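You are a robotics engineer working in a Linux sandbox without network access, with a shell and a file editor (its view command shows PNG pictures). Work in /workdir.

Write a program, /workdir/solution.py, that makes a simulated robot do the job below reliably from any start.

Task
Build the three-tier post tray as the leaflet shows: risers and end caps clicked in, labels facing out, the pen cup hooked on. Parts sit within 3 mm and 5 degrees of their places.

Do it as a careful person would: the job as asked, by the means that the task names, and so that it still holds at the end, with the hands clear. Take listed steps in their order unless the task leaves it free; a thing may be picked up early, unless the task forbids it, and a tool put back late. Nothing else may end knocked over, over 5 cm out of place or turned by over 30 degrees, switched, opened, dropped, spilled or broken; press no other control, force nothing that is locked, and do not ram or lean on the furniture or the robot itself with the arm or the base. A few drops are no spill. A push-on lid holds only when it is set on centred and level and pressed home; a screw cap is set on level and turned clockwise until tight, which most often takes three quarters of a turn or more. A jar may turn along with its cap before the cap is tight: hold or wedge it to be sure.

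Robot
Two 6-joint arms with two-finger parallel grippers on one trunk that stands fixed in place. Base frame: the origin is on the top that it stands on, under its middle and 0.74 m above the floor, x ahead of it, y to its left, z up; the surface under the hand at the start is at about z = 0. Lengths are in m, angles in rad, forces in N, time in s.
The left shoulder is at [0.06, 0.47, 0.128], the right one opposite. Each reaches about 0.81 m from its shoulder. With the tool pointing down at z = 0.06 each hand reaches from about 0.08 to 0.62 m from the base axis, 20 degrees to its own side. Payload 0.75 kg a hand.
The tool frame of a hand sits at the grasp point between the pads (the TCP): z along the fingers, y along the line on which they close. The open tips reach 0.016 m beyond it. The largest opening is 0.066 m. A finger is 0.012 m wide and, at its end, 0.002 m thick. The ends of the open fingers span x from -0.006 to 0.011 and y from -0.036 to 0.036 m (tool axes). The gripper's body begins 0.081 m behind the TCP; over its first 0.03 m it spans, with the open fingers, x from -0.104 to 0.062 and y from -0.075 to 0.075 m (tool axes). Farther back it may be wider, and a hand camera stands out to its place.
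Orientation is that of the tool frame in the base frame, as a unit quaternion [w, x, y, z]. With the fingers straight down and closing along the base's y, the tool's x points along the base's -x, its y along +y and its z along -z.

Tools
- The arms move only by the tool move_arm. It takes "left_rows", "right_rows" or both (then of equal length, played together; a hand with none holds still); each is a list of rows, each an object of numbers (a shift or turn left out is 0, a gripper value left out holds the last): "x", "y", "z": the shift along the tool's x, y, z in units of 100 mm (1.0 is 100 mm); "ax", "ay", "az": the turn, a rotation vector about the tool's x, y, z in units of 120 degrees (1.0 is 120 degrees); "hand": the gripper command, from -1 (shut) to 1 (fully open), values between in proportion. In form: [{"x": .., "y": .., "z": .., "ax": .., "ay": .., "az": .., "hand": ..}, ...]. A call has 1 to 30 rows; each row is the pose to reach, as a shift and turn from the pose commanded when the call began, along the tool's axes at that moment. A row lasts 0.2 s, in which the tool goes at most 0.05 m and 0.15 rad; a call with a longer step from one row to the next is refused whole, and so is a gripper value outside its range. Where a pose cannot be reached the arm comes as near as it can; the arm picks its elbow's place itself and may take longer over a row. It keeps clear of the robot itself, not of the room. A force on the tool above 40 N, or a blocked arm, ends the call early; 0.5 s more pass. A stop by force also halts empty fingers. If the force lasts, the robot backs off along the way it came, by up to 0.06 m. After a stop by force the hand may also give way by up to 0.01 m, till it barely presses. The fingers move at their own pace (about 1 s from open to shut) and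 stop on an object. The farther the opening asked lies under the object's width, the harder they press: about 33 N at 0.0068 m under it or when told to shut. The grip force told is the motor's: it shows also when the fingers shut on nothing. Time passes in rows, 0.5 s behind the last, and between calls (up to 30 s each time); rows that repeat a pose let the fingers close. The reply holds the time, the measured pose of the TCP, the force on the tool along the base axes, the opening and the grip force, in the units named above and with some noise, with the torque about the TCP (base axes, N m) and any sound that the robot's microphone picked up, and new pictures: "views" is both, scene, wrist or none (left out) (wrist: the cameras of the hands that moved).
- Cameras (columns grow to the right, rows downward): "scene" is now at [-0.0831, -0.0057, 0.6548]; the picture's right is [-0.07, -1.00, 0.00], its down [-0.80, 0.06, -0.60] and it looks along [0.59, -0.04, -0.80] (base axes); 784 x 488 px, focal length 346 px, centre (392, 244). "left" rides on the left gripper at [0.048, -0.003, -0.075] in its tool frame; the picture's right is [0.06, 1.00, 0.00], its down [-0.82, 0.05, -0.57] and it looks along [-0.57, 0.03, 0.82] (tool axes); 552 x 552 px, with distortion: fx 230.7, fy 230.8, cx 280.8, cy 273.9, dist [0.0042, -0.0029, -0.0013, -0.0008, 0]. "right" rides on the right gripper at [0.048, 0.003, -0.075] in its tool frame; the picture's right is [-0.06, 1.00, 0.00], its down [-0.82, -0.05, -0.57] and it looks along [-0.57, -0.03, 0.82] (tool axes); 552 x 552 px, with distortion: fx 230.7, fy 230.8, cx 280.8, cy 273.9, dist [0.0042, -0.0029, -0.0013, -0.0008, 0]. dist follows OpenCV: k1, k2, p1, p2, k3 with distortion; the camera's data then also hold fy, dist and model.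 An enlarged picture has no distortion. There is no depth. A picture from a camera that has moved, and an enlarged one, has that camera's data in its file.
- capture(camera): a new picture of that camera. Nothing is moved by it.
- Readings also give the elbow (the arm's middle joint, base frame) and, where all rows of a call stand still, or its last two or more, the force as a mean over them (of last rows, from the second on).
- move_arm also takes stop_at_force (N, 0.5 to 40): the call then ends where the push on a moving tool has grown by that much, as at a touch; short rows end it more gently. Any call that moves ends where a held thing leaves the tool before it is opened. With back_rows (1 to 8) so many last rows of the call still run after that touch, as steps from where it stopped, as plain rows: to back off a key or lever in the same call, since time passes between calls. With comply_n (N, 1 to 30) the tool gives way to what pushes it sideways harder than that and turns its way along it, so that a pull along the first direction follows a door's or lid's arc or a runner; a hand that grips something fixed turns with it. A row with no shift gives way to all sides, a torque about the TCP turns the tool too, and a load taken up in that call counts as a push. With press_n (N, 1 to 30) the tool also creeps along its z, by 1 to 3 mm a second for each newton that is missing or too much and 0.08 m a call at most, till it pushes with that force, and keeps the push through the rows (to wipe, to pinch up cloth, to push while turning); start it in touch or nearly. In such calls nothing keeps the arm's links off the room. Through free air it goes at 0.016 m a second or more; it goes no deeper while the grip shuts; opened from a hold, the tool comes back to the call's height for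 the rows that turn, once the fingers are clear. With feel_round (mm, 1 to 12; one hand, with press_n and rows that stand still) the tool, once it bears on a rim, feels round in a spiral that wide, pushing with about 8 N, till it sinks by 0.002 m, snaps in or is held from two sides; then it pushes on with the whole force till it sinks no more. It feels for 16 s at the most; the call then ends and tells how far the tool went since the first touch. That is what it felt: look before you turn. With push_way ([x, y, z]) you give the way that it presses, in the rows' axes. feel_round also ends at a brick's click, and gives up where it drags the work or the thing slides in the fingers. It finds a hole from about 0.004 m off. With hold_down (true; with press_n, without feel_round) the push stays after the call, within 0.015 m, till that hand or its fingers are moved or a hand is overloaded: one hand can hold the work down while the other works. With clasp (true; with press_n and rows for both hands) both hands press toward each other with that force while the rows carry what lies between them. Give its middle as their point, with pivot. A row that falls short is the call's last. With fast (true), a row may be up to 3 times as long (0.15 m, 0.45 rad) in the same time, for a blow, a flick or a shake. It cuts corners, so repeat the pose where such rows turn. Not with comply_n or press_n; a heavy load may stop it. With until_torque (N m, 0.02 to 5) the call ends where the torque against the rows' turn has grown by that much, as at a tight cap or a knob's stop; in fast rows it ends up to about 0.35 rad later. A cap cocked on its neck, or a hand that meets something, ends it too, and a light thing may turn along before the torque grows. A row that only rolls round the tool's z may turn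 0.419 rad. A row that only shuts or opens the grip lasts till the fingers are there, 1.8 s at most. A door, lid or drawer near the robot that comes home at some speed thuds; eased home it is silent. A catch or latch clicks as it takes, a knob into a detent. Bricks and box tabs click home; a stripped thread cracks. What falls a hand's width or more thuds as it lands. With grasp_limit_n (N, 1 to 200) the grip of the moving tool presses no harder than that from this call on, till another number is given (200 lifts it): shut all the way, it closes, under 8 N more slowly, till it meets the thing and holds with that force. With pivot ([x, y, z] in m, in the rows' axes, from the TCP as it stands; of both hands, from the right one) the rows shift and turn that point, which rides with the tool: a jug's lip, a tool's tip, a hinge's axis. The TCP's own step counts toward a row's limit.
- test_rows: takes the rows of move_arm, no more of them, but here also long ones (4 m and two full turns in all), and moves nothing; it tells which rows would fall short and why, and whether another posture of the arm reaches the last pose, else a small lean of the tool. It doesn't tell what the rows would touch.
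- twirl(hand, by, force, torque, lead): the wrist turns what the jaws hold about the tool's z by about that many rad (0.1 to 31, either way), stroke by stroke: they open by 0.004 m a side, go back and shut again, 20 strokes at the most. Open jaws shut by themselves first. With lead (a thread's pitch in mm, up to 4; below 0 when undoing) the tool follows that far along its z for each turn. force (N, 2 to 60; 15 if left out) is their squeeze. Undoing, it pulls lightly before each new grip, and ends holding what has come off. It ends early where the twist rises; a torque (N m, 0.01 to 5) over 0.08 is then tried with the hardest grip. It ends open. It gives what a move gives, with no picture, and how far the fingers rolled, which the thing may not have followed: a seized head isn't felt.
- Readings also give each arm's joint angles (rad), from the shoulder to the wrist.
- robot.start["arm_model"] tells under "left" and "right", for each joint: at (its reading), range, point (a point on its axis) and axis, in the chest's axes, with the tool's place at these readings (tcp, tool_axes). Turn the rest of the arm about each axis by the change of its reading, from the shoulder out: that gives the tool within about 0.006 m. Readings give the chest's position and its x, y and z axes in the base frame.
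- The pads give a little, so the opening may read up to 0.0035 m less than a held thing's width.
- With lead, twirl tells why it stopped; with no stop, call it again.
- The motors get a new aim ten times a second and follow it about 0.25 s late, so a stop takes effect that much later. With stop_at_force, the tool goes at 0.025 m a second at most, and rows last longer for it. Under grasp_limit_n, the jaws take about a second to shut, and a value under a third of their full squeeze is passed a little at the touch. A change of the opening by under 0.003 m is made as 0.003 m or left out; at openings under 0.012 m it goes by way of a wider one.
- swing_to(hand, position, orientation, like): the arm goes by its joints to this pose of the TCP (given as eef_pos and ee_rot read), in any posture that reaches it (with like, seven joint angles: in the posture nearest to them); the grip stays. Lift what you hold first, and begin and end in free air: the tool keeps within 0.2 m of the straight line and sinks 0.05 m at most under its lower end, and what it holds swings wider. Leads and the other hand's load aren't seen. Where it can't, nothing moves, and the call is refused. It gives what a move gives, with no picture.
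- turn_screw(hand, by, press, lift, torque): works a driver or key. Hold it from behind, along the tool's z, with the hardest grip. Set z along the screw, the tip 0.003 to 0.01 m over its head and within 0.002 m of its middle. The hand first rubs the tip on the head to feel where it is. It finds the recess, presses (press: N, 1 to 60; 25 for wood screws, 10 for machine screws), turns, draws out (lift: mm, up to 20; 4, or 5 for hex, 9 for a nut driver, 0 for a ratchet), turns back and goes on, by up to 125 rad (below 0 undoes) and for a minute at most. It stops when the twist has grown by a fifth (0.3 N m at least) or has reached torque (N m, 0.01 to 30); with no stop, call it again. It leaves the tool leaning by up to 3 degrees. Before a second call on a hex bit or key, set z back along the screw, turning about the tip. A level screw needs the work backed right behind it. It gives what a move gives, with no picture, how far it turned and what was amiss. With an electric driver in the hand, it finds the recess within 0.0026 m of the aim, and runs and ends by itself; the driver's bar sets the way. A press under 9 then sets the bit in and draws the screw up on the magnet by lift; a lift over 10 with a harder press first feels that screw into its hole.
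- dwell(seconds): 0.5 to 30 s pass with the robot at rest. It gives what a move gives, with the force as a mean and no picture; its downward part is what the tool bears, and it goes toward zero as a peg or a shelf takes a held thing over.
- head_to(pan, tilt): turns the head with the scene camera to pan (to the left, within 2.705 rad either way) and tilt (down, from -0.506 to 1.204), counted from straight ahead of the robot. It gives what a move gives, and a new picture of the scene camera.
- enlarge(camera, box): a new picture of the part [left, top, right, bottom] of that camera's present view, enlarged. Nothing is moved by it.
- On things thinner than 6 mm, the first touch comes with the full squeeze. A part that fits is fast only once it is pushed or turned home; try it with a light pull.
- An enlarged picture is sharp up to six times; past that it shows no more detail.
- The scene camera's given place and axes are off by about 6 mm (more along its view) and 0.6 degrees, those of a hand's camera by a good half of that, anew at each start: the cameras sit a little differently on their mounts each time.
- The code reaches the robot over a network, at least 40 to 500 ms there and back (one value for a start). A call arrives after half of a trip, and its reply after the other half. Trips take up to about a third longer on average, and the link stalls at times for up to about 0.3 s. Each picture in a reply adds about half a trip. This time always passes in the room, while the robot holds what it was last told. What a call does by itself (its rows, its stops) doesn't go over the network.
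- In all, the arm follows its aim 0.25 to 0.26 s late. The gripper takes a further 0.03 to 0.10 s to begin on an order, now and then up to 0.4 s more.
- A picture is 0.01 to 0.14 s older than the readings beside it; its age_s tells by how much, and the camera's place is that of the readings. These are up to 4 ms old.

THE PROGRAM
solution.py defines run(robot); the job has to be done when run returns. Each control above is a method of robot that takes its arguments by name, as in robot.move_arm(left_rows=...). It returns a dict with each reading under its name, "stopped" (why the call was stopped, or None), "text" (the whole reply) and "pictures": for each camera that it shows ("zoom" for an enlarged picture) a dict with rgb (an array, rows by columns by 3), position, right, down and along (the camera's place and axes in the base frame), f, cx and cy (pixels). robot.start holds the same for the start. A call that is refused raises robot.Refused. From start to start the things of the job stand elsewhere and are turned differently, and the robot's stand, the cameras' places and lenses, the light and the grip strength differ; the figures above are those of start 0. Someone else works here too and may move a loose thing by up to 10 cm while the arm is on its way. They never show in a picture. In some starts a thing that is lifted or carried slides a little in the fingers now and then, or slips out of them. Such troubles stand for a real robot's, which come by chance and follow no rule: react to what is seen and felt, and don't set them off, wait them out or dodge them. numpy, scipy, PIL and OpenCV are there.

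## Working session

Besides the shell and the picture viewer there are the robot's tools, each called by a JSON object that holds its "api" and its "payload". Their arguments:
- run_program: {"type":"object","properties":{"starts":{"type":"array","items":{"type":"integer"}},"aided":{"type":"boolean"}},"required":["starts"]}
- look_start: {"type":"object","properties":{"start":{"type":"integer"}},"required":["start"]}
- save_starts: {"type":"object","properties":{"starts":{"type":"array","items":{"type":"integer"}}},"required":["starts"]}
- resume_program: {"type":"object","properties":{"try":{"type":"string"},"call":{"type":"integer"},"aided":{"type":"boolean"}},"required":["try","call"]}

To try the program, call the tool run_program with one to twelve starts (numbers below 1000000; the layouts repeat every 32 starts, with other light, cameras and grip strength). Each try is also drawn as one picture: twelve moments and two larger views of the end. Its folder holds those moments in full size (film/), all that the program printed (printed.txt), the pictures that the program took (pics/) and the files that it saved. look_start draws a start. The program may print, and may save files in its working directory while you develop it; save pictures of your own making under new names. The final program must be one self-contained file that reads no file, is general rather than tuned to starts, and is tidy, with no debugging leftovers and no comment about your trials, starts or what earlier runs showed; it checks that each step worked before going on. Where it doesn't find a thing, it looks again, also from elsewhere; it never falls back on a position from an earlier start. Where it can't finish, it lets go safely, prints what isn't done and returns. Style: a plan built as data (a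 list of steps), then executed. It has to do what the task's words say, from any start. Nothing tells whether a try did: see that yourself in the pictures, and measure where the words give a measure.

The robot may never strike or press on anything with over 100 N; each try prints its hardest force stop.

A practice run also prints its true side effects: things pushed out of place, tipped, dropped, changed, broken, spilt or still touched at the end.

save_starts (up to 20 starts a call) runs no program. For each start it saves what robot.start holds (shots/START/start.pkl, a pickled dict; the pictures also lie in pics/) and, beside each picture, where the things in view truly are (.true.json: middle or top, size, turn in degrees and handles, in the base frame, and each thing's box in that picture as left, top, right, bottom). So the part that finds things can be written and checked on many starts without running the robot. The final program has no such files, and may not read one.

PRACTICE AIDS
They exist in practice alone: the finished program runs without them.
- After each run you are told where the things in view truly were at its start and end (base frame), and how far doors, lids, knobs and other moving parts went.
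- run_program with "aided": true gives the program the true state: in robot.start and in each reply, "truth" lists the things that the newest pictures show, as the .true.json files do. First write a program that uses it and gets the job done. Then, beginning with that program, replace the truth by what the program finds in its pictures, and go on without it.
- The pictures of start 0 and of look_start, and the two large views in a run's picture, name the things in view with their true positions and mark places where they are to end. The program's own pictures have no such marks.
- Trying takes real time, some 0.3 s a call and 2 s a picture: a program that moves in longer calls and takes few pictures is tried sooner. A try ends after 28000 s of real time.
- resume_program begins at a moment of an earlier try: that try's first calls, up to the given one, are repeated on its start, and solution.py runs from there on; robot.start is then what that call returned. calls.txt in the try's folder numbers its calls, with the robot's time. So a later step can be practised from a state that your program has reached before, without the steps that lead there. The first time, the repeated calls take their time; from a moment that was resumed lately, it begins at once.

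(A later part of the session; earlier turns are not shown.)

```bash
cd /workdir && ls && wc -l src/* dev/*.py && cat build.sh && cat src/e_arm*
```

```text
build.sh
dev
pics
runs
shots
snaps
solution.py
src
start0
   105 src/a_geom.py
   145 src/b_shapes.py
   324 src/c_vision.py
   189 src/d_parts.py
   358 src/e_arm.py
   197 src/f_cell.py
   221 src/g_find.py
   159 src/h_grasp.py
   268 src/i_skills.py
   327 src/j_job.py
    66 dev/base0.py
    25 dev/bench.py
    16 dev/cmp.py
    60 dev/devtools.py
     6 dev/ed.py
    36 dev/fake.py
    41 dev/fing.py
    34 dev/fr.py
    33 dev/fr2.py
    27 dev/jt.py
    27 dev/k1.py
    30 dev/lib.py
    13 dev/mont.py
    87 dev/p1_geom.py
   126 dev/p2_shapes.py
   258 dev/p4_vision.py
    67 dev/parts_cal.py
    70 dev/plan.py
    53 dev/replay.py
    17 dev/site_study.py
    25 dev/snap.py
    12 dev/sv.py
    28 dev/t1.py
    40 dev/t10.py
    41 dev/t11.py
    11 dev/t12.py
    18 dev/t13.py
    15 dev/t14.py
    23 dev/t15.py
    20 dev/t16.py
    19 dev/t17.py
    14 dev/t18.py
    65 dev/t19.py
    12 dev/t2.py
    15 dev/t20.py
    19 dev/t21.py
    12 dev/t22.py
    28 dev/t23.py
    39 dev/t3.py
    53 dev/t4.py
    18 dev/t5.py
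    30 dev/t6.py
    67 dev/t7.py
     8 dev/t8.py
    25 dev/t9.py
    71 dev/x1.py
    65 dev/x2.py
    54 dev/x3.py
    34 dev/x4.py
    22 dev/x5.py
    20 dev/x6.py
    19 dev/x7.py
    24 dev/x8.py
  4351 total
#!/bin/bash
# usage: build.sh [dev files...]
cd /workdir; cat src/[a-z]_*.py "$@" > solution.py; python3 -c "import ast;ast.parse(open('solution.py').read())"

# ---------------------------------------------------------------- arms

LINKS = (((0, 0, 0), 2), ((0, 0, 0), 1), ((0.0596, 0, 0.3), 1), ((0, 0, 0.3), 2), ((0, 0, 0), 1), ((0, 0, 0), 2))
TOOL = shift(0, 0, 0.1997)
LOWEST = np.array([-2.0, -1.2, 0.25, -1.9, 0.3, -2.85])
HIGHEST = np.array([2.0, 1.17, 2.7, 1.9, 2.12, 2.85])
WIDEST = 0.066


def chain(foot, joints):
    """The frames of the six links."""
    frames = []
    for (offset, axis), angle in zip(LINKS, joints):
        link = spin(axis, angle)
        link[:3, 3] = offset
        foot = foot @ link
        frames.append(foot)
    return frames


def jacobian(foot, joints):
    frames = chain(foot, joints)
    axes = np.array([frame[:3, axis] for frame, (_, axis) in zip(frames, LINKS)])
    levers = (frames[-1] @ TOOL)[:3, 3] - np.array([frame[:3, 3] for frame in frames])
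    return np.vstack([np.cross(axes, levers).T, axes.T])


def solve(wrists):
    """Joint angles, elbow up, that give the last link these poses over the foot; not a number out of reach."""
    x, y, z = np.moveaxis(wrists[..., :3, 3], -1, 0)
    upper, fore, crook = math.hypot(0.0596, 0.3), 0.3, math.atan2(0.0596, 0.3)
    cosine = (x * x + y * y + z * z - upper ** 2 - fore ** 2) / (2 * upper * fore)
    bend, waist = np.arccos(np.where(np.abs(cosine) <= 1, cosine, np.nan)), np.arctan2(y, x)
    shoulder = np.arctan2(np.hypot(x, y), z) - np.arctan2(fore * np.sin(bend), upper + fore * cosine) - crook
    pitch = shoulder + bend + crook
    a, b, c, d = np.cos(waist), np.sin(waist), np.cos(pitch), np.sin(pitch)
    back = np.stack([a * c, b * c, -d, -b, a, 0 * a, a * d, b * d, c], -1).reshape(np.shape(x) + (3, 3))
    rest = back @ wrists[..., :3, :3]
    return np.stack([waist, shoulder, bend + crook, np.arctan2(rest[..., 1, 2], rest[..., 0, 2]),
                     np.arccos(np.clip(rest[..., 2, 2], -1, 1)), np.arctan2(rest[..., 2, 1], -rest[..., 2, 0])], -1)


FINGER_LINES = np.array([[[-15.2, 3.45, -18.1], [-2.8, 0, 16.7]], [[-2.8, 0, 16.7], [5.2, 0, 16.7]],
                         [[5.95, 3.0, 19.1], [13.4, 16.5, -15.4]]]) * MM
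FINGER_HULL = np.array([[5.2, 0, 16.7], [5.2, 2, 16.7], [-2.8, 0, 16.7], [-29, 6.5, -50], [-16, 6, -69], [24, 5, -44],
                        [26, 23, -43], [19, 26, -58], [17, 26, -69], [15, 18, -20]]) * MM
FINGER_CUTS = np.array([[-69, -17, 18, 6, 26], [-46, -28, 26, 5, 23], [-17, -15, 14, 2, 16], [16.5, -3, 5.2, 0, 2]]) * MM
FINGER_DOTS = np.array([(x, y, z) for z in np.array([16.5, 11, 6, 0, -6, -12, -18, -26, -35, -46, -58, -69]) * MM
                        for cut in [[np.interp(z, FINGER_CUTS[:, 0], column) for column in FINGER_CUTS.T[1:]]]
                        for x in np.linspace(*cut[:2], 3 if z > 0.008 else 5) for y in cut[2:]])
PALM_BOXES = np.array([[[-104, -28, -125], [62, 28, -81]], [[-30, -75, -115], [30, 75, -81]],
                       [[36, -24, -95], [64, 24, -64]]]) * MM
PALM_DOTS = np.vstack([lattice(low + 0.012, high - 0.012, 0.022) for low, high in PALM_BOXES])
LIMBS = ((0, (0, 0, -0.09), (0, 0, 0), 0.07), (1, (0, 0, 0), (0, 0, 0.29), 0.05), (2, (0, 0, 0), (0, 0, 0.15), 0.05),
         (3, (0, 0, -0.12), (0, 0, 0), 0.045), (5, (0, 0, 0.03), (0, 0, 0.07), 0.05))
STIFFNESS = np.array([43.0, 200.0, 210.0, 15.0, 66.0, 10.0])
MASSES = ((1, (0.02, 0, 0.2), 0.8), (3, (0, 0, -0.12), 0.9), (5, (0, 0, 0.1), 1.0))
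SAG = np.array([0.0, 0.0025, 0.0018, 0.021, 0.015, 0.0])
PLAY = np.array([0.0044, 0.004, 0.0042, 0.0026, 0.0023, 0.005])
PARKED = np.array([0.0, -0.6, 1.75, 0.0, 1.9, 0.0])
BASE_RADIUS, BASE_HEIGHT = 0.121, 0.091


def strain(joints):
    """How awkward a posture is."""
    margin = np.minimum(joints - LOWEST, HIGHEST - joints)
    return ((0.45 / (joints[..., 2] - 0.19)) ** 2 + (0.3 / joints[..., 4]) ** 2 + ((0.05 / margin) ** 2).sum(-1) +
            0.15 * joints[..., 3] ** 2 + 0.03 * joints[..., 5] ** 2)


def fingers(points, opening):
    return [points * (1, side, 1) + (0, side * opening / 2, 0) for side in (-1, 1)]


class Stopped(Exception):
    """A step went wrong and has to be begun anew."""


class Blocked(Stopped):
    """A step cannot be done the way it was begun."""


class Misheld(Blocked):
    """A part lies in the hand in a way that is not known."""


class Link:
    """The line to the robot. It hands each reply's readings to the arms and counts the clicks that are heard."""

    def __init__(self, robot):
        self.robot, self.arms, self.clicks, self.moves = robot, [], 0, 0

    def call(self, name, **arguments):
        reply = getattr(self.robot, name)(**arguments)
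        self.moves += name == "move_arm"
        self.clicks += any(word in str(reply.get("heard")) for word in ("snap", "click"))
        for arm in self.arms:
            if arm.side + "_eef_pos" in reply:
                arm.read(reply)
        return reply


class Arm:
    """One arm: its readings, where its links truly are, and its moves."""

    def __init__(self, link, world, side):
        self.link, self.world, self.side, robot = link, world, side, link.robot
        sign = 1 if side == "right" else -1
        self.signs = np.array([sign, 1, 1, sign, 1, sign])
        self.mount = shift(*np.add(robot.start["chest position"], (0.06, -sign * 0.47, 0)))
        self.joints, self.links, self.held, self.grasp, self.gripped = np.zeros(6), [], None, None, 0.0
        self.taken = None
        self.foot = frame = world.add(Frame(side + " foot", self.mount), doubt(1.5, 1.5, 0.1, 0.1))
        for (offset, axis), unsure in zip(LINKS, (0.015, 0.012, 0.012, 0.03, 0.03, 0.04)):
            frame = Frame(side + " link", shift(*offset), frame)
            self.links.append(world.add(frame, np.eye(6)[3 + axis] * unsure, frame.world))
        self.hand = world.add(Frame(side + " hand", TOOL, frame), doubt(1.5, 1.5, 0.4, 0.4))
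        self.read(robot.start)
        self.lens = inv(self.nominal(self.joints)) @ camera_pose(robot.start["pictures"][side])
        self.camera = world.add(Frame(side + " camera", self.lens, self.hand), np.zeros(6))
        self.aim, self.anchored, self.trim, self.stick = self.joints, False, np.zeros(6), np.zeros(6)
        self.denied, self.shunned = [], []

    def nominal(self, joints):
        return chain(self.mount, joints)[-1] @ TOOL

    @property
    def parked(self):
        return np.abs(self.joints - PARKED).max() < 0.1

    @property
    def holding(self):
        return self.opening > max(self.gripped - 0.004, 0.45 * self.gripped)

    @property
    def load(self):
        return self.held.kind.mass if self.held else 0.0

    @property
    def touching(self):
        """Whether something bears the hand up by more than the joints' friction could show."""
        return self.force[2] > 9

    @property
    def offsets(self):
        """True joint angles less the readings."""
        angles = [math.atan2(link.local[(axis + 2) % 3, (axis + 1) % 3], link.local[(axis + 1) % 3, (axis + 1) % 3])
                  for link, (_, axis) in zip(self.links, LINKS)]
        return wrap(angles - self.joints)

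    def read(self, reply):
        joints = np.delete(reply[self.side + "_joint angles"], 2) * self.signs
        w, x, y, z = reply[self.side + "_ee_rot"]
        tool = self.nominal(joints)
        miss = np.concatenate([reply[self.side + "_eef_pos"] - tool[:3, 3],
                               rotvec(Rotation.from_quat([x, y, z, w]).as_matrix() @ tool[:3, :3].T)])
        weight = np.repeat([5, 0.6], 3)
        rows = jacobian(self.mount, joints) * weight[:, None]
        joints = joints + np.linalg.solve(rows.T @ rows + np.eye(6), rows.T @ (miss * weight))
        travel = min(norm(joints - self.joints), 0.5)
        for link, (_, axis), change, slack in zip(self.links, LINKS, joints - self.joints, (1, 1, 1, 2, 2, 2)):
            link.local = link.local @ spin(axis, change)
            if travel > 0.002:
                self.world.loosen(link, np.eye(6)[3 + axis] * slack * (0.001 + 0.004 * travel ** 0.5), link.world)
        self.joints, self.opening = joints, reply[self.side + "_opening"]
        self.force, self.squeeze = np.array(reply[self.side + "_force"]), reply[self.side + "_grip_force"]

    def solve(self, tools, spare=0.0):
        """The readings at which the hand truly has these poses; not a number out of the joints' range."""
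        joints = solve(inv(self.foot.local) @ tools @ inv(self.hand.local)) - self.offsets
        return np.where(((joints > LOWEST - spare) & (joints < HIGHEST + spare)).all(-1, keepdims=True), joints, np.nan)

    def price(self, tools):
        """How awkward these poses of the hand are, and how near to those in which something has just gone wrong."""
        joints = self.solve(tools)
        return strain(joints) + sum(0.7 * np.exp(-(lengths(joints - bad) / 0.25) ** 2) for bad in self.shunned)

    def reach(self, tool):
        joints = self.solve(tool, 0.04)
        if np.isnan(joints).any():
            raise Stopped(f"the {self.side} arm cannot reach that far")
        return joints

    def balls(self, joints, opening):
        """The hand's true pose at these readings, and centres and radii of balls that fill the arm."""
        frames = chain(self.foot.local, joints + self.offsets)
        tool = frames[-1] @ self.hand.local
        parts = [(apply(tool, np.vstack(fingers(FINGER_DOTS, opening))), 0.0), (apply(tool, PALM_DOTS), 0.018)]
        parts += [(apply(frames[link], np.linspace(a, b, 2 + int(norm(np.subtract(a, b)) / 0.04))), radius)
                  for link, a, b, radius in LIMBS[1:]]
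        return tool, np.vstack([p for p, _ in parts]), np.concatenate([np.full(len(p), r) for p, r in parts])

    def leeway(self, joints):
        """How far the hand is from where the robot does not take it: near the base, reckoned with open fingers,
        folded back on the upper arm, or where it has fallen short before."""
        gaps = [0.3 * (3.0 - joints[2] - 0.4 * joints[4])] + [0.3 * (norm(joints - aim) - 0.1) for aim in self.denied]
        tool = shift(*-self.mount[:2, 3]) @ self.nominal(joints)
        if norm(tool[:3, 3]) < 0.35:
            for dots, radius in ((np.vstack(fingers(FINGER_DOTS, WIDEST)), 0), (PALM_DOTS, 0.012)):
                x, y, z = apply(tool, dots).T
                gaps.append(np.maximum(np.hypot(x, y) - BASE_RADIUS, z - BASE_HEIGHT).min() - radius)
        return min(gaps)

    def cover(self, view):
        """Marks the pixels that this arm may hide."""
        hand, own = self.hand.world, view.camera is self.camera
        hulls = [apply(hand, hull) for hull in fingers(FINGER_HULL, self.opening)]
        if own:
            hulls.append(apply(hand, [[x, y, z] for x, z in ((-0.02, -0.069), (0, -0.085)) for y in (-0.2, 0.2)]))
        else:
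            hulls += [apply(hand, lattice(low, high, 1)) for low, high in PALM_BOXES]
            ball = np.array([unit(way) for way in lattice((-1, -1, -1), (1, 1, 1), 1)])
            hulls += [np.vstack([apply(self.links[link].world, end + ball * radius) for end in (a, b)])
                      for link, a, b, radius in LIMBS]
            hulls.append(apply(self.foot.world, np.vstack([RING * 0.112 - (0, 0, z) for z in (0.128, 0.11)])))
        mask = np.zeros_like(view.covered)
        for hull in hulls:
            pixels, depth = view.pixels(hull)
            if own or depth.min() > 0.02:
                cv2.fillConvexPoly(mask, cv2.convexHull(np.rint(np.clip(pixels, -2e4, 2e4)).astype(np.int32)), 1)
        width = 2 * int(1 + view.f * (0.0065 if own else 0.004)) + 1
        view.covered |= cv2.dilate(mask, np.ones((width, width), np.uint8))

    def find_fingers(self, views):
        """The camera's place on the hand by the outline of the open fingers in some views, and how well that matched."""
        view, points, tangents = views[0], [], []
        for side, lines in zip((-1, 1), fingers(FINGER_LINES, self.opening)):
            for (a, b), count in zip(lines, (14, 7, 14)):
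                points.append(a + np.linspace(0.12, 0.88, count)[:, None] * (b - a))
                tangents.append(np.tile((b - a) * side, (count, 1)))
        points, tangents = np.vstack(points), np.vstack(tangents)

        def placed(change):
            return shift(*change[:3]) @ self.lens @ pose(rot(change[3:]))

        def pixels(change, places=points):
            local = apply(inv(placed(change)), places)
            return local[..., :2] / local[..., 2:] * view.f + view.centre

        change, grey = np.zeros(6), np.max([each.tones(0.7).mean(2) for each in views], axis=0)
        along = pixels(change, points + tangents * 0.001) - pixels(change)
        across = (along / np.linalg.norm(along, axis=1)[:, None])[:, ::-1] * (1, -1)
        for step, count in ((2, 6), (0.7, 3)):
            tries = lattice(*(np.full(3, k * count * step * MM) for k in (-1, 1)), step * MM * 1.001)
            at = pixels(change, points - tries[:, None])
            rise = view.sample(tone(grey), at + across * step * 2) - view.sample(tone(grey), at - across * step * 2)
            change[:3] += tries[np.clip(rise, -1, 3).sum(1).argmax()]
        for width in (3, 2, 1.5):
            spots = np.arange(-width, width + 0.01, 0.1)[:, None]
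            strip = pixels(change)[:, None] + across[:, None] * spots
            rise = view.sample(grey, strip + across[:, None] / 2) - view.sample(grey, strip - across[:, None] / 2)
            found, weight = strip[np.arange(len(strip)), rise.argmax(1)], np.clip(rise.max(1) / 15, 0, 1)
            change = least_squares(lambda x: np.concatenate([
                np.arcsinh(((pixels(x) - found) * across).sum(1) * weight / 0.3), x[:3] / 0.004, x[3:] / 0.005]),
                change, x_scale=0.001).x
        match = np.mean((np.abs(((pixels(change) - found) * across).sum(1)) < 0.6) & (weight > 0.5))
        return match, placed(change)

    def rows(self, aims):
        """Joint aims through the given ones, close enough to each other for one row each; closer with a load."""
        result, last = [], self.aim
        for aim in aims:
            ways = [self.nominal(joints) for joints in np.linspace(last, aim, 7)]
            steps = np.array([twist(inv(a) @ b) for a, b in zip(ways, ways[1:])])
            longest = max(lengths(steps[:, :3]).max() / 0.042, lengths(steps[:, 3:]).max() / 0.135)
            result += list(np.linspace(last, aim, 2 + int(6 * longest * (1 + 2 * self.load)))[1:])
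            last = aim
        return result

    def anchor(self):
        """Makes the commanded pose known again. Rows are given from it, and a stop changes it."""
        aim = self.balance(self.joints)[0]
        tool = self.nominal(aim)
        x, y, z, w = Rotation.from_matrix(tool[:3, :3]).as_quat()
        try:
            self.link.call("swing_to", hand=self.side, position=tool[:3, 3].tolist(), orientation=[w, x, y, z],
                           like=np.insert(self.joints * self.signs, 2, 0).tolist())
            self.aim, self.anchored = aim, True
        except self.link.robot.Refused:
            self.anchored = False

    def play(self, aims, opening=None):
        """Runs through joint aims."""
        while aims:
            if not self.anchored:
                self.anchor()
            aims, start, rows = self.rows(aims), inv(self.nominal(self.aim)), []
            now, aims = aims[:30], aims[30:]
            for aim in now:
                step = twist(start @ self.nominal(aim)) / np.repeat([0.1, 120 * DEG], 3)
                rows.append(dict(zip(("x", "y", "z", "ax", "ay", "az"), step.tolist())))
                if opening is not None:
                    rows[-1]["hand"] = float(np.clip(2 * opening / WIDEST - 1, -1, 1))
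            reply = self.link.call("move_arm", **{self.side + "_rows": rows})
            self.aim = now[-1]
            if reply["stopped"]:
                self.aim, self.anchored = self.joints, False
                raise Stopped(f"the {self.side} arm stopped: {reply['stopped']}")
            if "out of reach" in reply["text"]:
                if self.leeway(self.aim) < 0.015 or norm(self.aim - self.joints) > 0.06:
                    self.denied.append(self.aim)
                self.aim, self.anchored = self.balance(self.joints)[0], False

    def balance(self, joints):
        """The aim that just bears the arm's weight at these readings, and how far past it each joint gives way."""
        frames, weights = chain(self.mount, joints), np.zeros(6)
        loads = list(MASSES)
        if self.held:
            loads.append((5, apply(TOOL @ self.held.local, self.held.shape.middle), 2 * self.load))
        for link, point, mass in loads:
            x, y, _ = apply(frames[link], point)
            for k, (frame, (_, axis)) in enumerate(zip(frames[:link + 1], LINKS)):
                weights[k] += 9.81 * mass * ((x - frame[0, 3]) * frame[1, axis] - (y - frame[1, 3]) * frame[0, axis])
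        return joints + self.trim - SAG * weights, PLAY + self.stick + 0.001 * np.abs(weights)

    def follow(self, path, opening=None, learn=0.4):
        """Runs through joint readings, aiming past each joint's play, and learns from where the arm comes to rest."""
        if not self.anchored:
            self.anchor()
        middle, play = self.balance(self.joints)
        aims, way = [], np.clip((self.aim - middle) / play, -1, 1)
        for last, joints in zip([self.joints, *path], path):
            way = np.where(np.abs(joints - last) > 0.0006, np.sign(joints - last), way * 0.3)
            middle, play = self.balance(joints)
            aims.append(middle + way * play)
        self.play(aims + aims[-1:], opening)
        miss = path[-1] - self.joints
        if learn and self.anchored and not self.touching:
            far = norm((jacobian(self.mount, self.joints) @ miss)[:3]) > 0.004
            self.trim = np.clip(self.trim + (0.75 if far else learn) * miss * (np.abs(way) > 0.5), -0.04, 0.04)
            self.stick = np.clip(self.stick + 0.1 * way * np.clip(miss, -0.006, 0.006), -0.0015, 0.003)

    def line(self, tool, gap=0.012):
        """Joint readings along the straight way to a true pose of the hand."""
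        start = self.hand.world
        count = 1 + int(norm(tool[:3, 3] - start[:3, 3]) / gap)
        return [self.reach(blend(start, tool, (k + 1) / count)) for k in range(count)]

    def move(self, tool, opening=None, learn=0.3, gap=0.012):
        self.follow(self.line(tool, gap), opening, learn)

    def grip(self, opening):
        if not self.anchored:
            self.anchor()
        self.play([self.aim] * 3, opening)

    def push(self, forces, point, joints=None):
        """Presses down at a point with one force after the other, from these readings."""
        joints = self.joints if joints is None else joints
        torques = jacobian(self.mount, joints).T @ np.concatenate([-UP, np.cross(point - self.hand.world[:3, 3], -UP)])
        middle, play = self.balance(joints)
        aims = [middle + torques * force / STIFFNESS + np.clip(torques * force / (STIFFNESS * play), -1, 1) * play
                for force in forces]
        self.play(aims + aims[-1:])

    def relax(self, opening=None):
        self.play([self.balance(self.joints)[0]] * 2, opening)
```

```bash
cd /workdir && cat src/a_geom* src/d_parts* src/f_cell*
```

```text
import math
from contextlib import suppress
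from dataclasses import dataclass, replace

import cv2
import numpy as np
from scipy import ndimage
from scipy.linalg import block_diag
from scipy.optimize import least_squares
from scipy.spatial.transform import Rotation

MM = 0.001
DEG = math.pi / 180
UP = np.array([0.0, 0.0, 1.0])


# ---------------------------------------------------------------- poses

def rot(vector):
    return cv2.Rodrigues(np.asarray(vector, float))[0]


def rotvec(matrix):
    return Rotation.from_matrix(matrix[:3, :3]).as_rotvec()


def pose(turn=None, origin=(0, 0, 0)):
    result = np.eye(4)
    if turn is not None:
        result[:3, :3] = turn
    result[:3, 3] = origin
    return result


def shift(x=0.0, y=0.0, z=0.0):
    return pose(None, (x, y, z))


def spin(axis, angle):
    result = np.eye(4)
    a, b = (axis + 1) % 3, (axis + 2) % 3
    result[a, a] = result[b, b] = math.cos(angle)
    result[b, a] = math.sin(angle)
    result[a, b] = -result[b, a]
    return result


def rx(angle):
    return spin(0, angle)


def ry(angle):
    return spin(1, angle)


def rz(angle):
    return spin(2, angle)


def place(x=0.0, y=0.0, z=0.0, turn=0.0):
    """A level pose from mm and degrees."""
    return shift(x * MM, y * MM, z * MM) @ rz(turn * DEG)


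def inv(frame):
    back = frame[:3, :3].T
    return pose(back, -back @ frame[:3, 3])


def apply(frame, points):
    return np.asarray(points, float) @ frame[:3, :3].T + frame[:3, 3]


def twist(frame):
    return np.concatenate([frame[:3, 3], rotvec(frame)])


def untwist(vector):
    return pose(rot(vector[3:]), vector[:3])


def heading(frame):
    return math.atan2(frame[1, 0], frame[0, 0])


def lean(frame):
    return math.acos(np.clip(frame[2, 2], -1, 1))


def wrap(angle):
    return (angle + math.pi) % (2 * math.pi) - math.pi


def norm(vector):
    return float(np.linalg.norm(vector))


def unit(vector):
    return np.asarray(vector, float) / max(norm(vector), 1e-12)


def blend(first, second, part):
    turn = rotvec(first[:3, :3].T @ second[:3, :3])
    return pose(first[:3, :3] @ rot(turn * part), first[:3, 3] + (second[:3, 3] - first[:3, 3]) * part)


# ---------------------------------------------------------------- the parts of the kit

BOSSES = ((122, -62), (122, 62), (-122, 62), (-122, -62))
TRAY_HEIGHT, RISER_LENGTH, PEG_LENGTH, FOOT_HEIGHT, RACK_HEIGHT = 32, 55, 11, 3, 16
RACK_HOLES = [(x, 112.5 - 45 * k) for x in (24, -24) for k in range(6)]
STAND_SLOTS, GUIDES = (-15.5, 15.5), (-37, 37)


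def tray_shape(rgb, foot=0, guides=()):
    """Origin under the middle of the floor; the low front wall is at -y."""
    shape = Shape().box((-113, 113), (-80, 80), (0, 3), np.array(rgb) * 0.9, 0.67)
    shape.box((-113, 113), (-80, -77), (3, 22), rgb).box((-113, 113), (77, 80), (3, TRAY_HEIGHT), rgb)
    for side in (-1, 1):
        shape.box((side * 110, side * 113), (-77, 77), (3, TRAY_HEIGHT), rgb)
    for x, y in BOSSES:
        shape.cone(x, y, (-foot, TRAY_HEIGHT), (10, 10), rgb)
        shape.cone(x, y, (TRAY_HEIGHT, TRAY_HEIGHT + 0.02), (4.6, 4.6), HOLE)
    for x in guides:
        for side in (-1, 1):
            shape.box((x + side * 3.5, x + side * 5), (71, 77), (3, TRAY_HEIGHT), rgb)
            shape.box((x + side * 3.5, x + side * 5), (-77, -71), (3, 22), rgb)
    return shape.done()


def peg(shape, root, way, rgb):
    neck, tip = root + way * (PEG_LENGTH - 3), root + way * PEG_LENGTH
    shape.cone(0, 0, (root, neck)[::way], (3.9, 3.9), rgb)
    return shape.cone(0, 0, (neck, tip)[::way], (3.9, 1.9)[::way], rgb)


def riser_shape():
    """Origin in the middle, axis along z."""
    half = RISER_LENGTH / 2
    return peg(peg(Shape().cone(0, 0, (-half, half), (8, 8), STEEL), half, 1, STEEL), -half, -1, STEEL).done()


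def cap_shape():
    """Origin where the peg leaves the head."""
    shape = Shape().cone(0, 0, (0, 10.5), (10, 10), SOOT).cone(0, 0, (10.5, 15.5), (10, 7), SOOT)
    return peg(shape, 0, -1, SOOT).done()


def label_shape(rgb):
    """Origin under the middle of its slot; the text is at -y."""
    shape = Shape().box((-27, 27), (-4, 4), (14, 28), rgb).box((-26.7, 26.7), (-2, 2), (0.3, 14), np.array(rgb) * 0.25)
    return shape.box((-27, 27), (-4, -2), (0, 14), rgb).box((-27, 27), (2, 4), (0, 14), rgb).done()


def divider_shape():
    return Shape().box((-1.5, 1.5), (-76, 76), (0, 44), WHITE, 0.55).done()


def cup_shape():
    """Origin under the middle of its body; the hook is at -x."""
    shape = Shape().box((-19.3, 19.3), (-23.5, 23.5), (1, 2), HOLE).box((-19.3, 19.3), (-23.5, 23.5), (0, 1), GREY)
    for a in (-1, 1):
        shape.box((a * 19.3, a * 21.3), (-23, 23), (0, 70), GREY, trim=0.1)
        shape.box((-19, 19), (a * 23.5, a * 25.5), (0, 70), GREY, trim=0.1)
        for b in (-1, 1):
            shape.cone(a * 19.2, b * 23.4, (0, 69.9), (2.1, 2.1), GREY)
    shape.box((-30.3, -21.3), (-18, 18), (67.4, 70), GREY)
    return shape.box((-30.3, -27.3), (-18, 18), (51.5, 70), GREY).done()


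def rack_shape():
    return Shape().box((-40, 40), (-130, 130), (0, RACK_HEIGHT), WOOD).done()


def stand_shape():
    """Origin between the two slots for the dividers."""
    shape = Shape().box((-59.4, 25.6), (-130, 130), (0, 5), WOOD).box((-48.3, -44.9), (-125, 125), (5, 28.5), WOOD)
    for x in STAND_SLOTS:
        for side in (-1, 1):
            shape.box((x + side * 1.8, x + side * 5.9), (-60, 60), (5, 18.4), WOOD)
    return shape.done()


def plan_shape():
    """The view from above on the leaflet. Origin in the middle of the board's lower edge; the print is at -x."""
    return Shape().box((-0.2, 0), (-142, -48), (13, 81), ORANGE).done()


def board_shape():
    return Shape().box((0.1, 20), (-213, 213), (0, 306), WHITE).done()


@dataclass(eq=False)
class Kind:
    """How a kind of thing lies, is held and is fitted. Lengths in mm.

    rests: its turns at rest on a level top, the usual one first. turns: motions that map it on itself.
    holds: grasp point, axis along which the fingers close, width, and how much worse the hold is;
    from 1 on, a hold serves only to move the part. tilt: the hand's best slant.
    keys: points that have to meet their seat, within slack (x, y). entry: the way from first touch to home.
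    slides: the axes (x, y) along which the seat does not centre it. stand_off: from the first touch to where
    the part waits. push: force (N) through the grip at home. mass (kg), and droop: how far (mm, degrees)
    that prises it round in the fingers.
    """

    rests: tuple = (rz(0),)
    turns: tuple = (rz(0),)
    holds: tuple = ()
    tilt: float = 0.0
    keys: tuple = ()
    slack: tuple = (0.9, 0.9)
    entry: float = PEG_LENGTH
    slides: tuple = (0, 0)
    stand_off: tuple = (0, 0, 15)
    push: float = 0.0
    mass: float = 0.02
    droop: tuple = (0, 0)

    def approach(self, seat):
        """The way from a seat, posed on the table, to where the part waits before it goes in."""
        return seat[:3, :3] @ (self.entry * UP + self.stand_off) * MM


QUARTER, OVER = math.pi / 2, rx(math.pi)
SPINS = tuple(rz(k * 15 * DEG) for k in range(24))
CLOSING = {"x": rz(QUARTER), "y": rz(0), "z": rx(QUARTER)}
FIXED, LEAFLET = Kind(), Kind(rests=(ry(0.515),))
TRAY = Kind(holds=(((0, 78.5, 22), "y", 3, 0), ((0, -78.5, 22), "y", 3, 0.3), ((-111.5, 0, 22), "x", 3, 0.4),
                   ((111.5, 0, 22), "x", 3, 0.4)),
            keys=tuple((x, y, 0) for x, y in BOSSES), slack=(1.3, 1.3), stand_off=(0, 0, 25), push=5,
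            mass=0.13, droop=(0, 1))
BOTTOM_TRAY = replace(TRAY, holds=tuple((*hold[:3], 20 * hold[3]) for hold in TRAY.holds), mass=0.6, droop=(3.5, 7))
TRAYS = TRAY, BOTTOM_TRAY
RISER = Kind(rests=(rx(QUARTER),), turns=SPINS + tuple(turn @ OVER for turn in SPINS),
             holds=(((0, 0, 16), "y", 16, 0),), tilt=0.5, keys=((0, 0, -RISER_LENGTH / 2 - PEG_LENGTH),), push=17)
CAP = Kind(rests=(rx(QUARTER), OVER), turns=SPINS, holds=(((0, 0, 6), "y", 20, 0), ((0, 0, -8), "y", 7.8, 1.5)),
           tilt=0.4, keys=((0, 0, -PEG_LENGTH),), push=17)
LABEL = Kind(rests=(rz(0), rx(QUARTER), rx(-QUARTER), OVER),
             holds=(((0, 0, 21), "y", 8, 0), ((0, 0, 14), "x", 54, 1), ((0, 0, 14), "z", 28, 1)),
             tilt=0.2, keys=((-27, 0, 0), (27, 0, 0)), slack=(1.1, 0.7), entry=14, slides=(1, 0), push=6)
DIVIDER = Kind(rests=(ry(QUARTER),), turns=(rz(0), rz(math.pi)), holds=(((0, 0, 35), "x", 3, 0),),
               keys=((0, -76, 0), (0, 76, 0)), slack=(1.2, 0.8), entry=29, push=5)
CUP = Kind(rests=(rz(0), rx(QUARTER), rx(-QUARTER), ry(QUARTER), ry(-QUARTER + 0.13), OVER),
           holds=(((0, 0, 58), "y", 51, 0), ((20.3, 0, 62), "x", 2, 0.3), ((0, -24.5, 62), "y", 2, 0.4),
                  ((0, 24.5, 62), "y", 2, 0.4), ((0, 0, 32), "y", 51, 1), ((0, 0, 28), "x", 42.6, 1)),
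           keys=((-29, -18, 51.5), (-29, 18, 51.5)), slack=(0.9, 1.1), entry=16, slides=(0, 1),
           stand_off=(20, 0, 12))


class Part(Frame):
    """A thing on the table, with its main colour and the range of brightness in which that shows."""

    def __init__(self, name, kind, shape, rgb, light=(0.45, 1.35)):
        super().__init__(name, np.eye(4), None, shape, kind is RISER)
        self.kind, self.rgb, self.light = kind, rgb, light
        self.lost, self.doubted, self.read, self.clicked, self.fitted = True, False, kind is not LABEL, False, False
        self.backdrop, self.origin, self.searches, self.moves, self.presses = None, None, 0, 0, 0

    def resting(self, turn, middle, level=0.0):
        """Its pose with this turn on a level, its middle over the given point."""
        x, y, _ = middle - apply(turn, self.shape.middle)
        return shift(x, y, level - min(apply(turn, self.shape.hull)[:, 2].min(), 0)) @ turn

    @property
    def bottom(self):
        """The part under this one that stands on the table."""
        return self.parent.bottom if isinstance(self.parent, Part) else self

    @property
    def middle(self):
        return apply(self.world, self.shape.middle)


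def kit():
    """All things of the job by name, in the order in which they are looked for."""
    parts = [Part("blue tray", TRAY, tray_shape(BLUE), BLUE), Part("orange tray", TRAY, tray_shape(ORANGE, 0, GUIDES), ORANGE),
             Part("black tray", BOTTOM_TRAY, tray_shape(BLACK, FOOT_HEIGHT), BLACK, (0.15, 1.35)),
             Part("leaflet", LEAFLET, plan_shape(), ORANGE, (0.4, 1.1)),
             Part("rack", FIXED, rack_shape(), WOOD), Part("stand", FIXED, stand_shape(), WOOD)]
    for number, (x, y) in enumerate(RACK_HOLES):
        if number < 8:
            part = Part(f"riser {number + 1}", RISER, riser_shape(), STEEL, (0.4, 1.5))
        else:
            part = Part(f"end cap {number - 7}", CAP, cap_shape(), SOOT, (0.25, 2.0))
        part.local, part.parent, part.lost = place(x, y, RACK_HEIGHT + RISER_LENGTH / 2 * (number < 8)), parts[4], False
        parts.append(part)
    for number, x in enumerate(STAND_SLOTS):
        part = Part(f"divider {number + 1}", DIVIDER, divider_shape(), WHITE, (0.4, 1.3))
        part.local, part.parent, part.lost = place(x, 0, 5), parts[5], False
        parts.append(part)
    parts.append(Part("pen cup", CUP, cup_shape(), GREY, (0.3, 1.15)))
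    parts += [Part(name + " label", LABEL, label_shape(rgb), rgb)
              for name, rgb in (("green", GREEN), ("yellow", YELLOW), ("red", RED))]
    return {part.name: part for part in parts}

# ---------------------------------------------------------------- both arms, the cameras and the room

class Cell:
    """The robot with what it knows of the table: looks, and moves clear of everything."""

    def __init__(self, robot):
        self.link, self.world = Link(robot), World()
        self.arms = self.link.arms = [Arm(self.link, self.world, side) for side in ("left", "right")]
        self.head = self.world.add(Frame("head", camera_pose(robot.start["pictures"]["scene"])), np.zeros(6))
        self.eye = self.world.add(Frame("eye", np.eye(4), self.head), doubt(7, 7, 0.7, 0.7))
        room = Shape().box((-150, 60), (-60, 60), (0, 30), GREY).box((-150, 35), (-35, 35), (0, 700), GREY)
        for side in (-1, 1):
            room.box((-150, 10), (side * 405, side * 535), (0, 75), GREY)
            for height, radius in ((10, 106), (85, 68), (260, 52)):
                room.cone(60, side * 470, (0, height), (radius, radius), GREY)
        self.parts = kit()
        for part in self.parts.values():
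            self.world.add(part, doubt(0.5, 0.3, 0.8, 0.5))
        self.board = Frame("leaflet's board", np.eye(4), self.parts["leaflet"], board_shape())
        wall = Shape().box((190, 300), (-1100, 1100), (0, 900), WHITE).done()
        self.fixtures = [Frame("robot", np.eye(4), None, room.done()), self.board,
                         Frame("wall", inv(LEAFLET.rests[0]), self.board, wall)]
        self.overview, self.gains, self.chance = None, {}, np.random.default_rng(1)

    def other(self, arm):
        return self.arms[1 - self.arms.index(arm)]

    @property
    def movables(self):
        """The parts that lie about on the table."""
        return [part for part in self.world.things if part.parent is None and part.kind.holds and not part.fitted]

    @property
    def holder(self):
        return next((arm for arm in self.arms if arm.held), None)

    def family(self, part):
        return [thing for thing in self.world.things if thing.rides(part)]

    def view(self, picture, camera):
        view = View(picture, camera)
        for arm in self.arms:
            arm.cover(view)
        return view

    def capture(self, arm=None):
        name = arm.side if arm else "scene"
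        reply = self.link.call("capture", camera=name)
        if not arm:
            self.head.local = camera_pose(reply["pictures"][name])
        view = self.view(reply["pictures"][name], arm.camera if arm else self.eye)
        if not arm:
            self.overview = view
        return view

    def enlarge(self, view, points, most=5.0):
        """A closer picture, from the camera of the view, that holds these points."""
        pixels = np.clip(view.pixels(points)[0], 0, view.size)
        zoom = np.clip((view.size / (np.ptp(pixels, axis=0) + 16)).min(), 1.01, most)
        size = np.rint(view.size / zoom)
        corner = np.clip(np.rint((pixels.min(0) + pixels.max(0) - size) / 2), 0, view.size - size)
        name = next((arm.side for arm in self.arms if arm.camera is view.camera), "scene")
        reply = self.link.call("enlarge", camera=name, box=[int(k) for k in (*corner, *(corner + size))])
        return self.view(reply["pictures"]["zoom"], view.camera)

    def fit(self, views, focus):
        """Fits all that shows, leaving out what does not match; tells the share of matched edges of each focus."""
        world = self.world
        wanted = [thing for thing in world.things if any(view.shows(thing) for view in views)]
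        for thing in wanted:
            world.loosen(thing, doubt(0.1, 0.05, 0.03, 0.03) * (1 if thing.parent is None else 0.3))
        coarsest = 1.0
        for view in views:
            for thing in focus:
                depth = view.pixels(apply(thing.world, thing.shape.middle))[1]
                coarsest = max(coarsest, 0.45 * world.unsure(thing, view.camera) * view.f / max(depth, 0.06))
        saved, tries = world.saved(), []
        for scale in [scale for scale in (3, 7) if 1.4 * scale < coarsest] + [min(coarsest, 12)]:
            world.restore(saved)
            world.fit(views, wanted, scale)
            shares = [world.support(*things)[1] for things in (wanted, focus or wanted)]
            tries.append((sum(shares), scale, {thing: world.support(thing) for thing in wanted}, world.saved()))
            if min(shares) > 0.5:
                break
        _, scale, support, fitted = max(tries, key=lambda each: each[0])
        world.restore(fitted)
        matched = [thing for thing, (due, share) in support.items() if share > 0.15 or due < 8]
        if len(matched) < len(wanted):
            world.restore(saved)
            world.fit(views, matched, scale)
        return [support.get(thing, (0, 0)) for thing in focus]

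    def look(self, arm, *focus):
        return self.fit([self.capture(arm)], focus)

    def close_up(self, *things):
        return self.enlarge(self.overview, np.vstack([apply(thing.world, thing.shape.corners) for thing in things]))

    def watch(self, *focus):
        return self.fit([self.close_up(*focus)], focus)

    def clearance(self, arm, joints, opening, held=None, skip=()):
        """Least gap between the arm, with a held (shape, pose in the hand), and all things but the skipped ones."""
        tool, centres, radii = arm.balls(joints, opening)
        limbs = len(centres) - len(FINGER_DOTS) * 2 - len(PALM_DOTS)
        own = np.arange(len(centres)) >= len(centres) - limbs
        if held:
            dots = apply(tool @ held[1], held[0].dots)
            centres, radii = np.vstack([centres, dots]), np.append(radii, np.zeros(len(dots)))
            own = np.append(own, np.zeros(len(dots), bool))
        least = min((centres[:, 2] - radii).min(), arm.leeway(joints), 0.05)
        for thing in self.world.things + self.fixtures:
            if thing in skip or thing.rides(arm.hand) or not thing.known:
                continue
            local, shape = apply(inv(thing.world), centres), thing.shape
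            near = np.maximum(shape.least - local, local - shape.most).max(1) - radii < least
            if thing is self.fixtures[0]:
                near &= ~own
            if near.any():
                least = min(least, (shape.distance(local[near]) - radii[near]).min())
        other = self.other(arm)
        _, others, sizes = other.balls(other.joints, other.opening)
        gaps = np.linalg.norm(centres[::3, None] - others[::3], axis=2) - radii[::3, None] - sizes[::3]
        return min(least, gaps.min() - 0.03)

    def route(self, arm, goal, opening):
        """Joint readings of a free way to the goal, by way of raised postures or a searched detour where needed."""
        held = arm.held and (arm.held.shape, arm.held.local)

        def gap(joints):
            return self.clearance(arm, joints, opening, held)

        def free(first, second):
            count = 2 + int(np.abs((second - first) * (0.7, 0.7, 0.5, 0.2, 0.25, 0.2)).sum() / 0.025)
            return all(gap(joints) >= min([0.022] + [room - 0.3 * abs(room) - 0.001 + 0.03 * norm(joints - end)
                                                     for end, room in ends])
                       for joints in np.linspace(first, second, count + 1)[1:])

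        def ladder(joints):
            """Ways to postures one above the other: straight up as far as the arm reaches, then leaning back."""
            ways = [[joints]]
            for rise in (0.035, 0.04, 0.05, 0.06, 0.07):
                last = ways[-1][-1]
                upright = arm.solve(shift(z=rise) @ arm.balls(last, 0)[0], 0.04)
                back = np.clip(last + rise * np.array([0, -2.5, 0.5, 0, 2, 0]), LOWEST - 0.04, HIGHEST + 0.04)
                rung = next((rung for rung in [upright, back][int(not upright[2] > 0.6):] if free(last, rung)), None)
                if rung is None:
                    break
                ways.append(ways[-1] + [rung])
            return ways

        def shortened(way):
            if len(way) < 3:
                return way
            skip = next(k for k in range(len(way) - 1, 0, -1) if k == 1 or free(way[0], way[k]))
            return way[:1] + shortened(way[skip:])

        ends = [(joints, gap(joints)) for joints in (arm.joints, goal)]
        if free(arm.joints, goal):
            return [goal]
        outs, ins = trees = ladder(arm.joints), ladder(goal)
        for a, b in sorted(np.ndindex(len(outs), len(ins)), key=sum)[1:]:
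            if free(outs[a][-1], ins[b][-1]):
                return outs[a][1:] + ins[b][::-1]
        for turn in range(600):
            target = self.chance.dirichlet((0.6, 0.6, 0.6)) @ [arm.joints, goal, PARKED] + self.chance.normal(0, 0.25, 6)
            way = min(trees[turn % 2], key=lambda way: norm(way[-1] - target))
            step = np.clip(way[-1] + unit(target - way[-1]) * self.chance.uniform(0.08, 0.5), LOWEST, HIGHEST)
            if free(way[-1], step):
                trees[turn % 2].append(way + [step])
                rest = min(trees[1 - turn % 2], key=lambda other: norm(other[-1] - step))
                if free(step, rest[-1]):
                    return shortened((way + [step] + rest[::-1])[::-1 if turn % 2 else 1])[1:]
        raise Stopped(f"no free way for the {arm.side} arm")

    def travel(self, arm, goal, opening=None):
        other = self.other(arm)
        if not other.parked and goal is not PARKED:
            self.travel(other, PARKED)
        arm.follow(self.route(arm, goal, max(arm.opening, opening or 0)), opening)

    def park(self):
        for arm in self.arms:
            if not arm.parked:
                self.travel(arm, PARKED)

    def calibrate(self, arm):
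        """Finds where a hand's camera sits on the hand, by the open fingers as seen against several backgrounds."""
        views = [View(self.link.robot.start["pictures"][arm.side], arm.camera)]
        for posture in (PARKED, PARKED - np.sign(arm.mount[1, 3]) * np.array([0.5, 0, 0, 0, 0, 0])):
            self.travel(arm, posture, WIDEST)
            views.append(self.capture(arm))
        match, lens = arm.find_fingers(views)
        log("fingers", match, twist(inv(arm.lens) @ lens) * U6)
        if match > 0.4:
            arm.camera.local = lens
```

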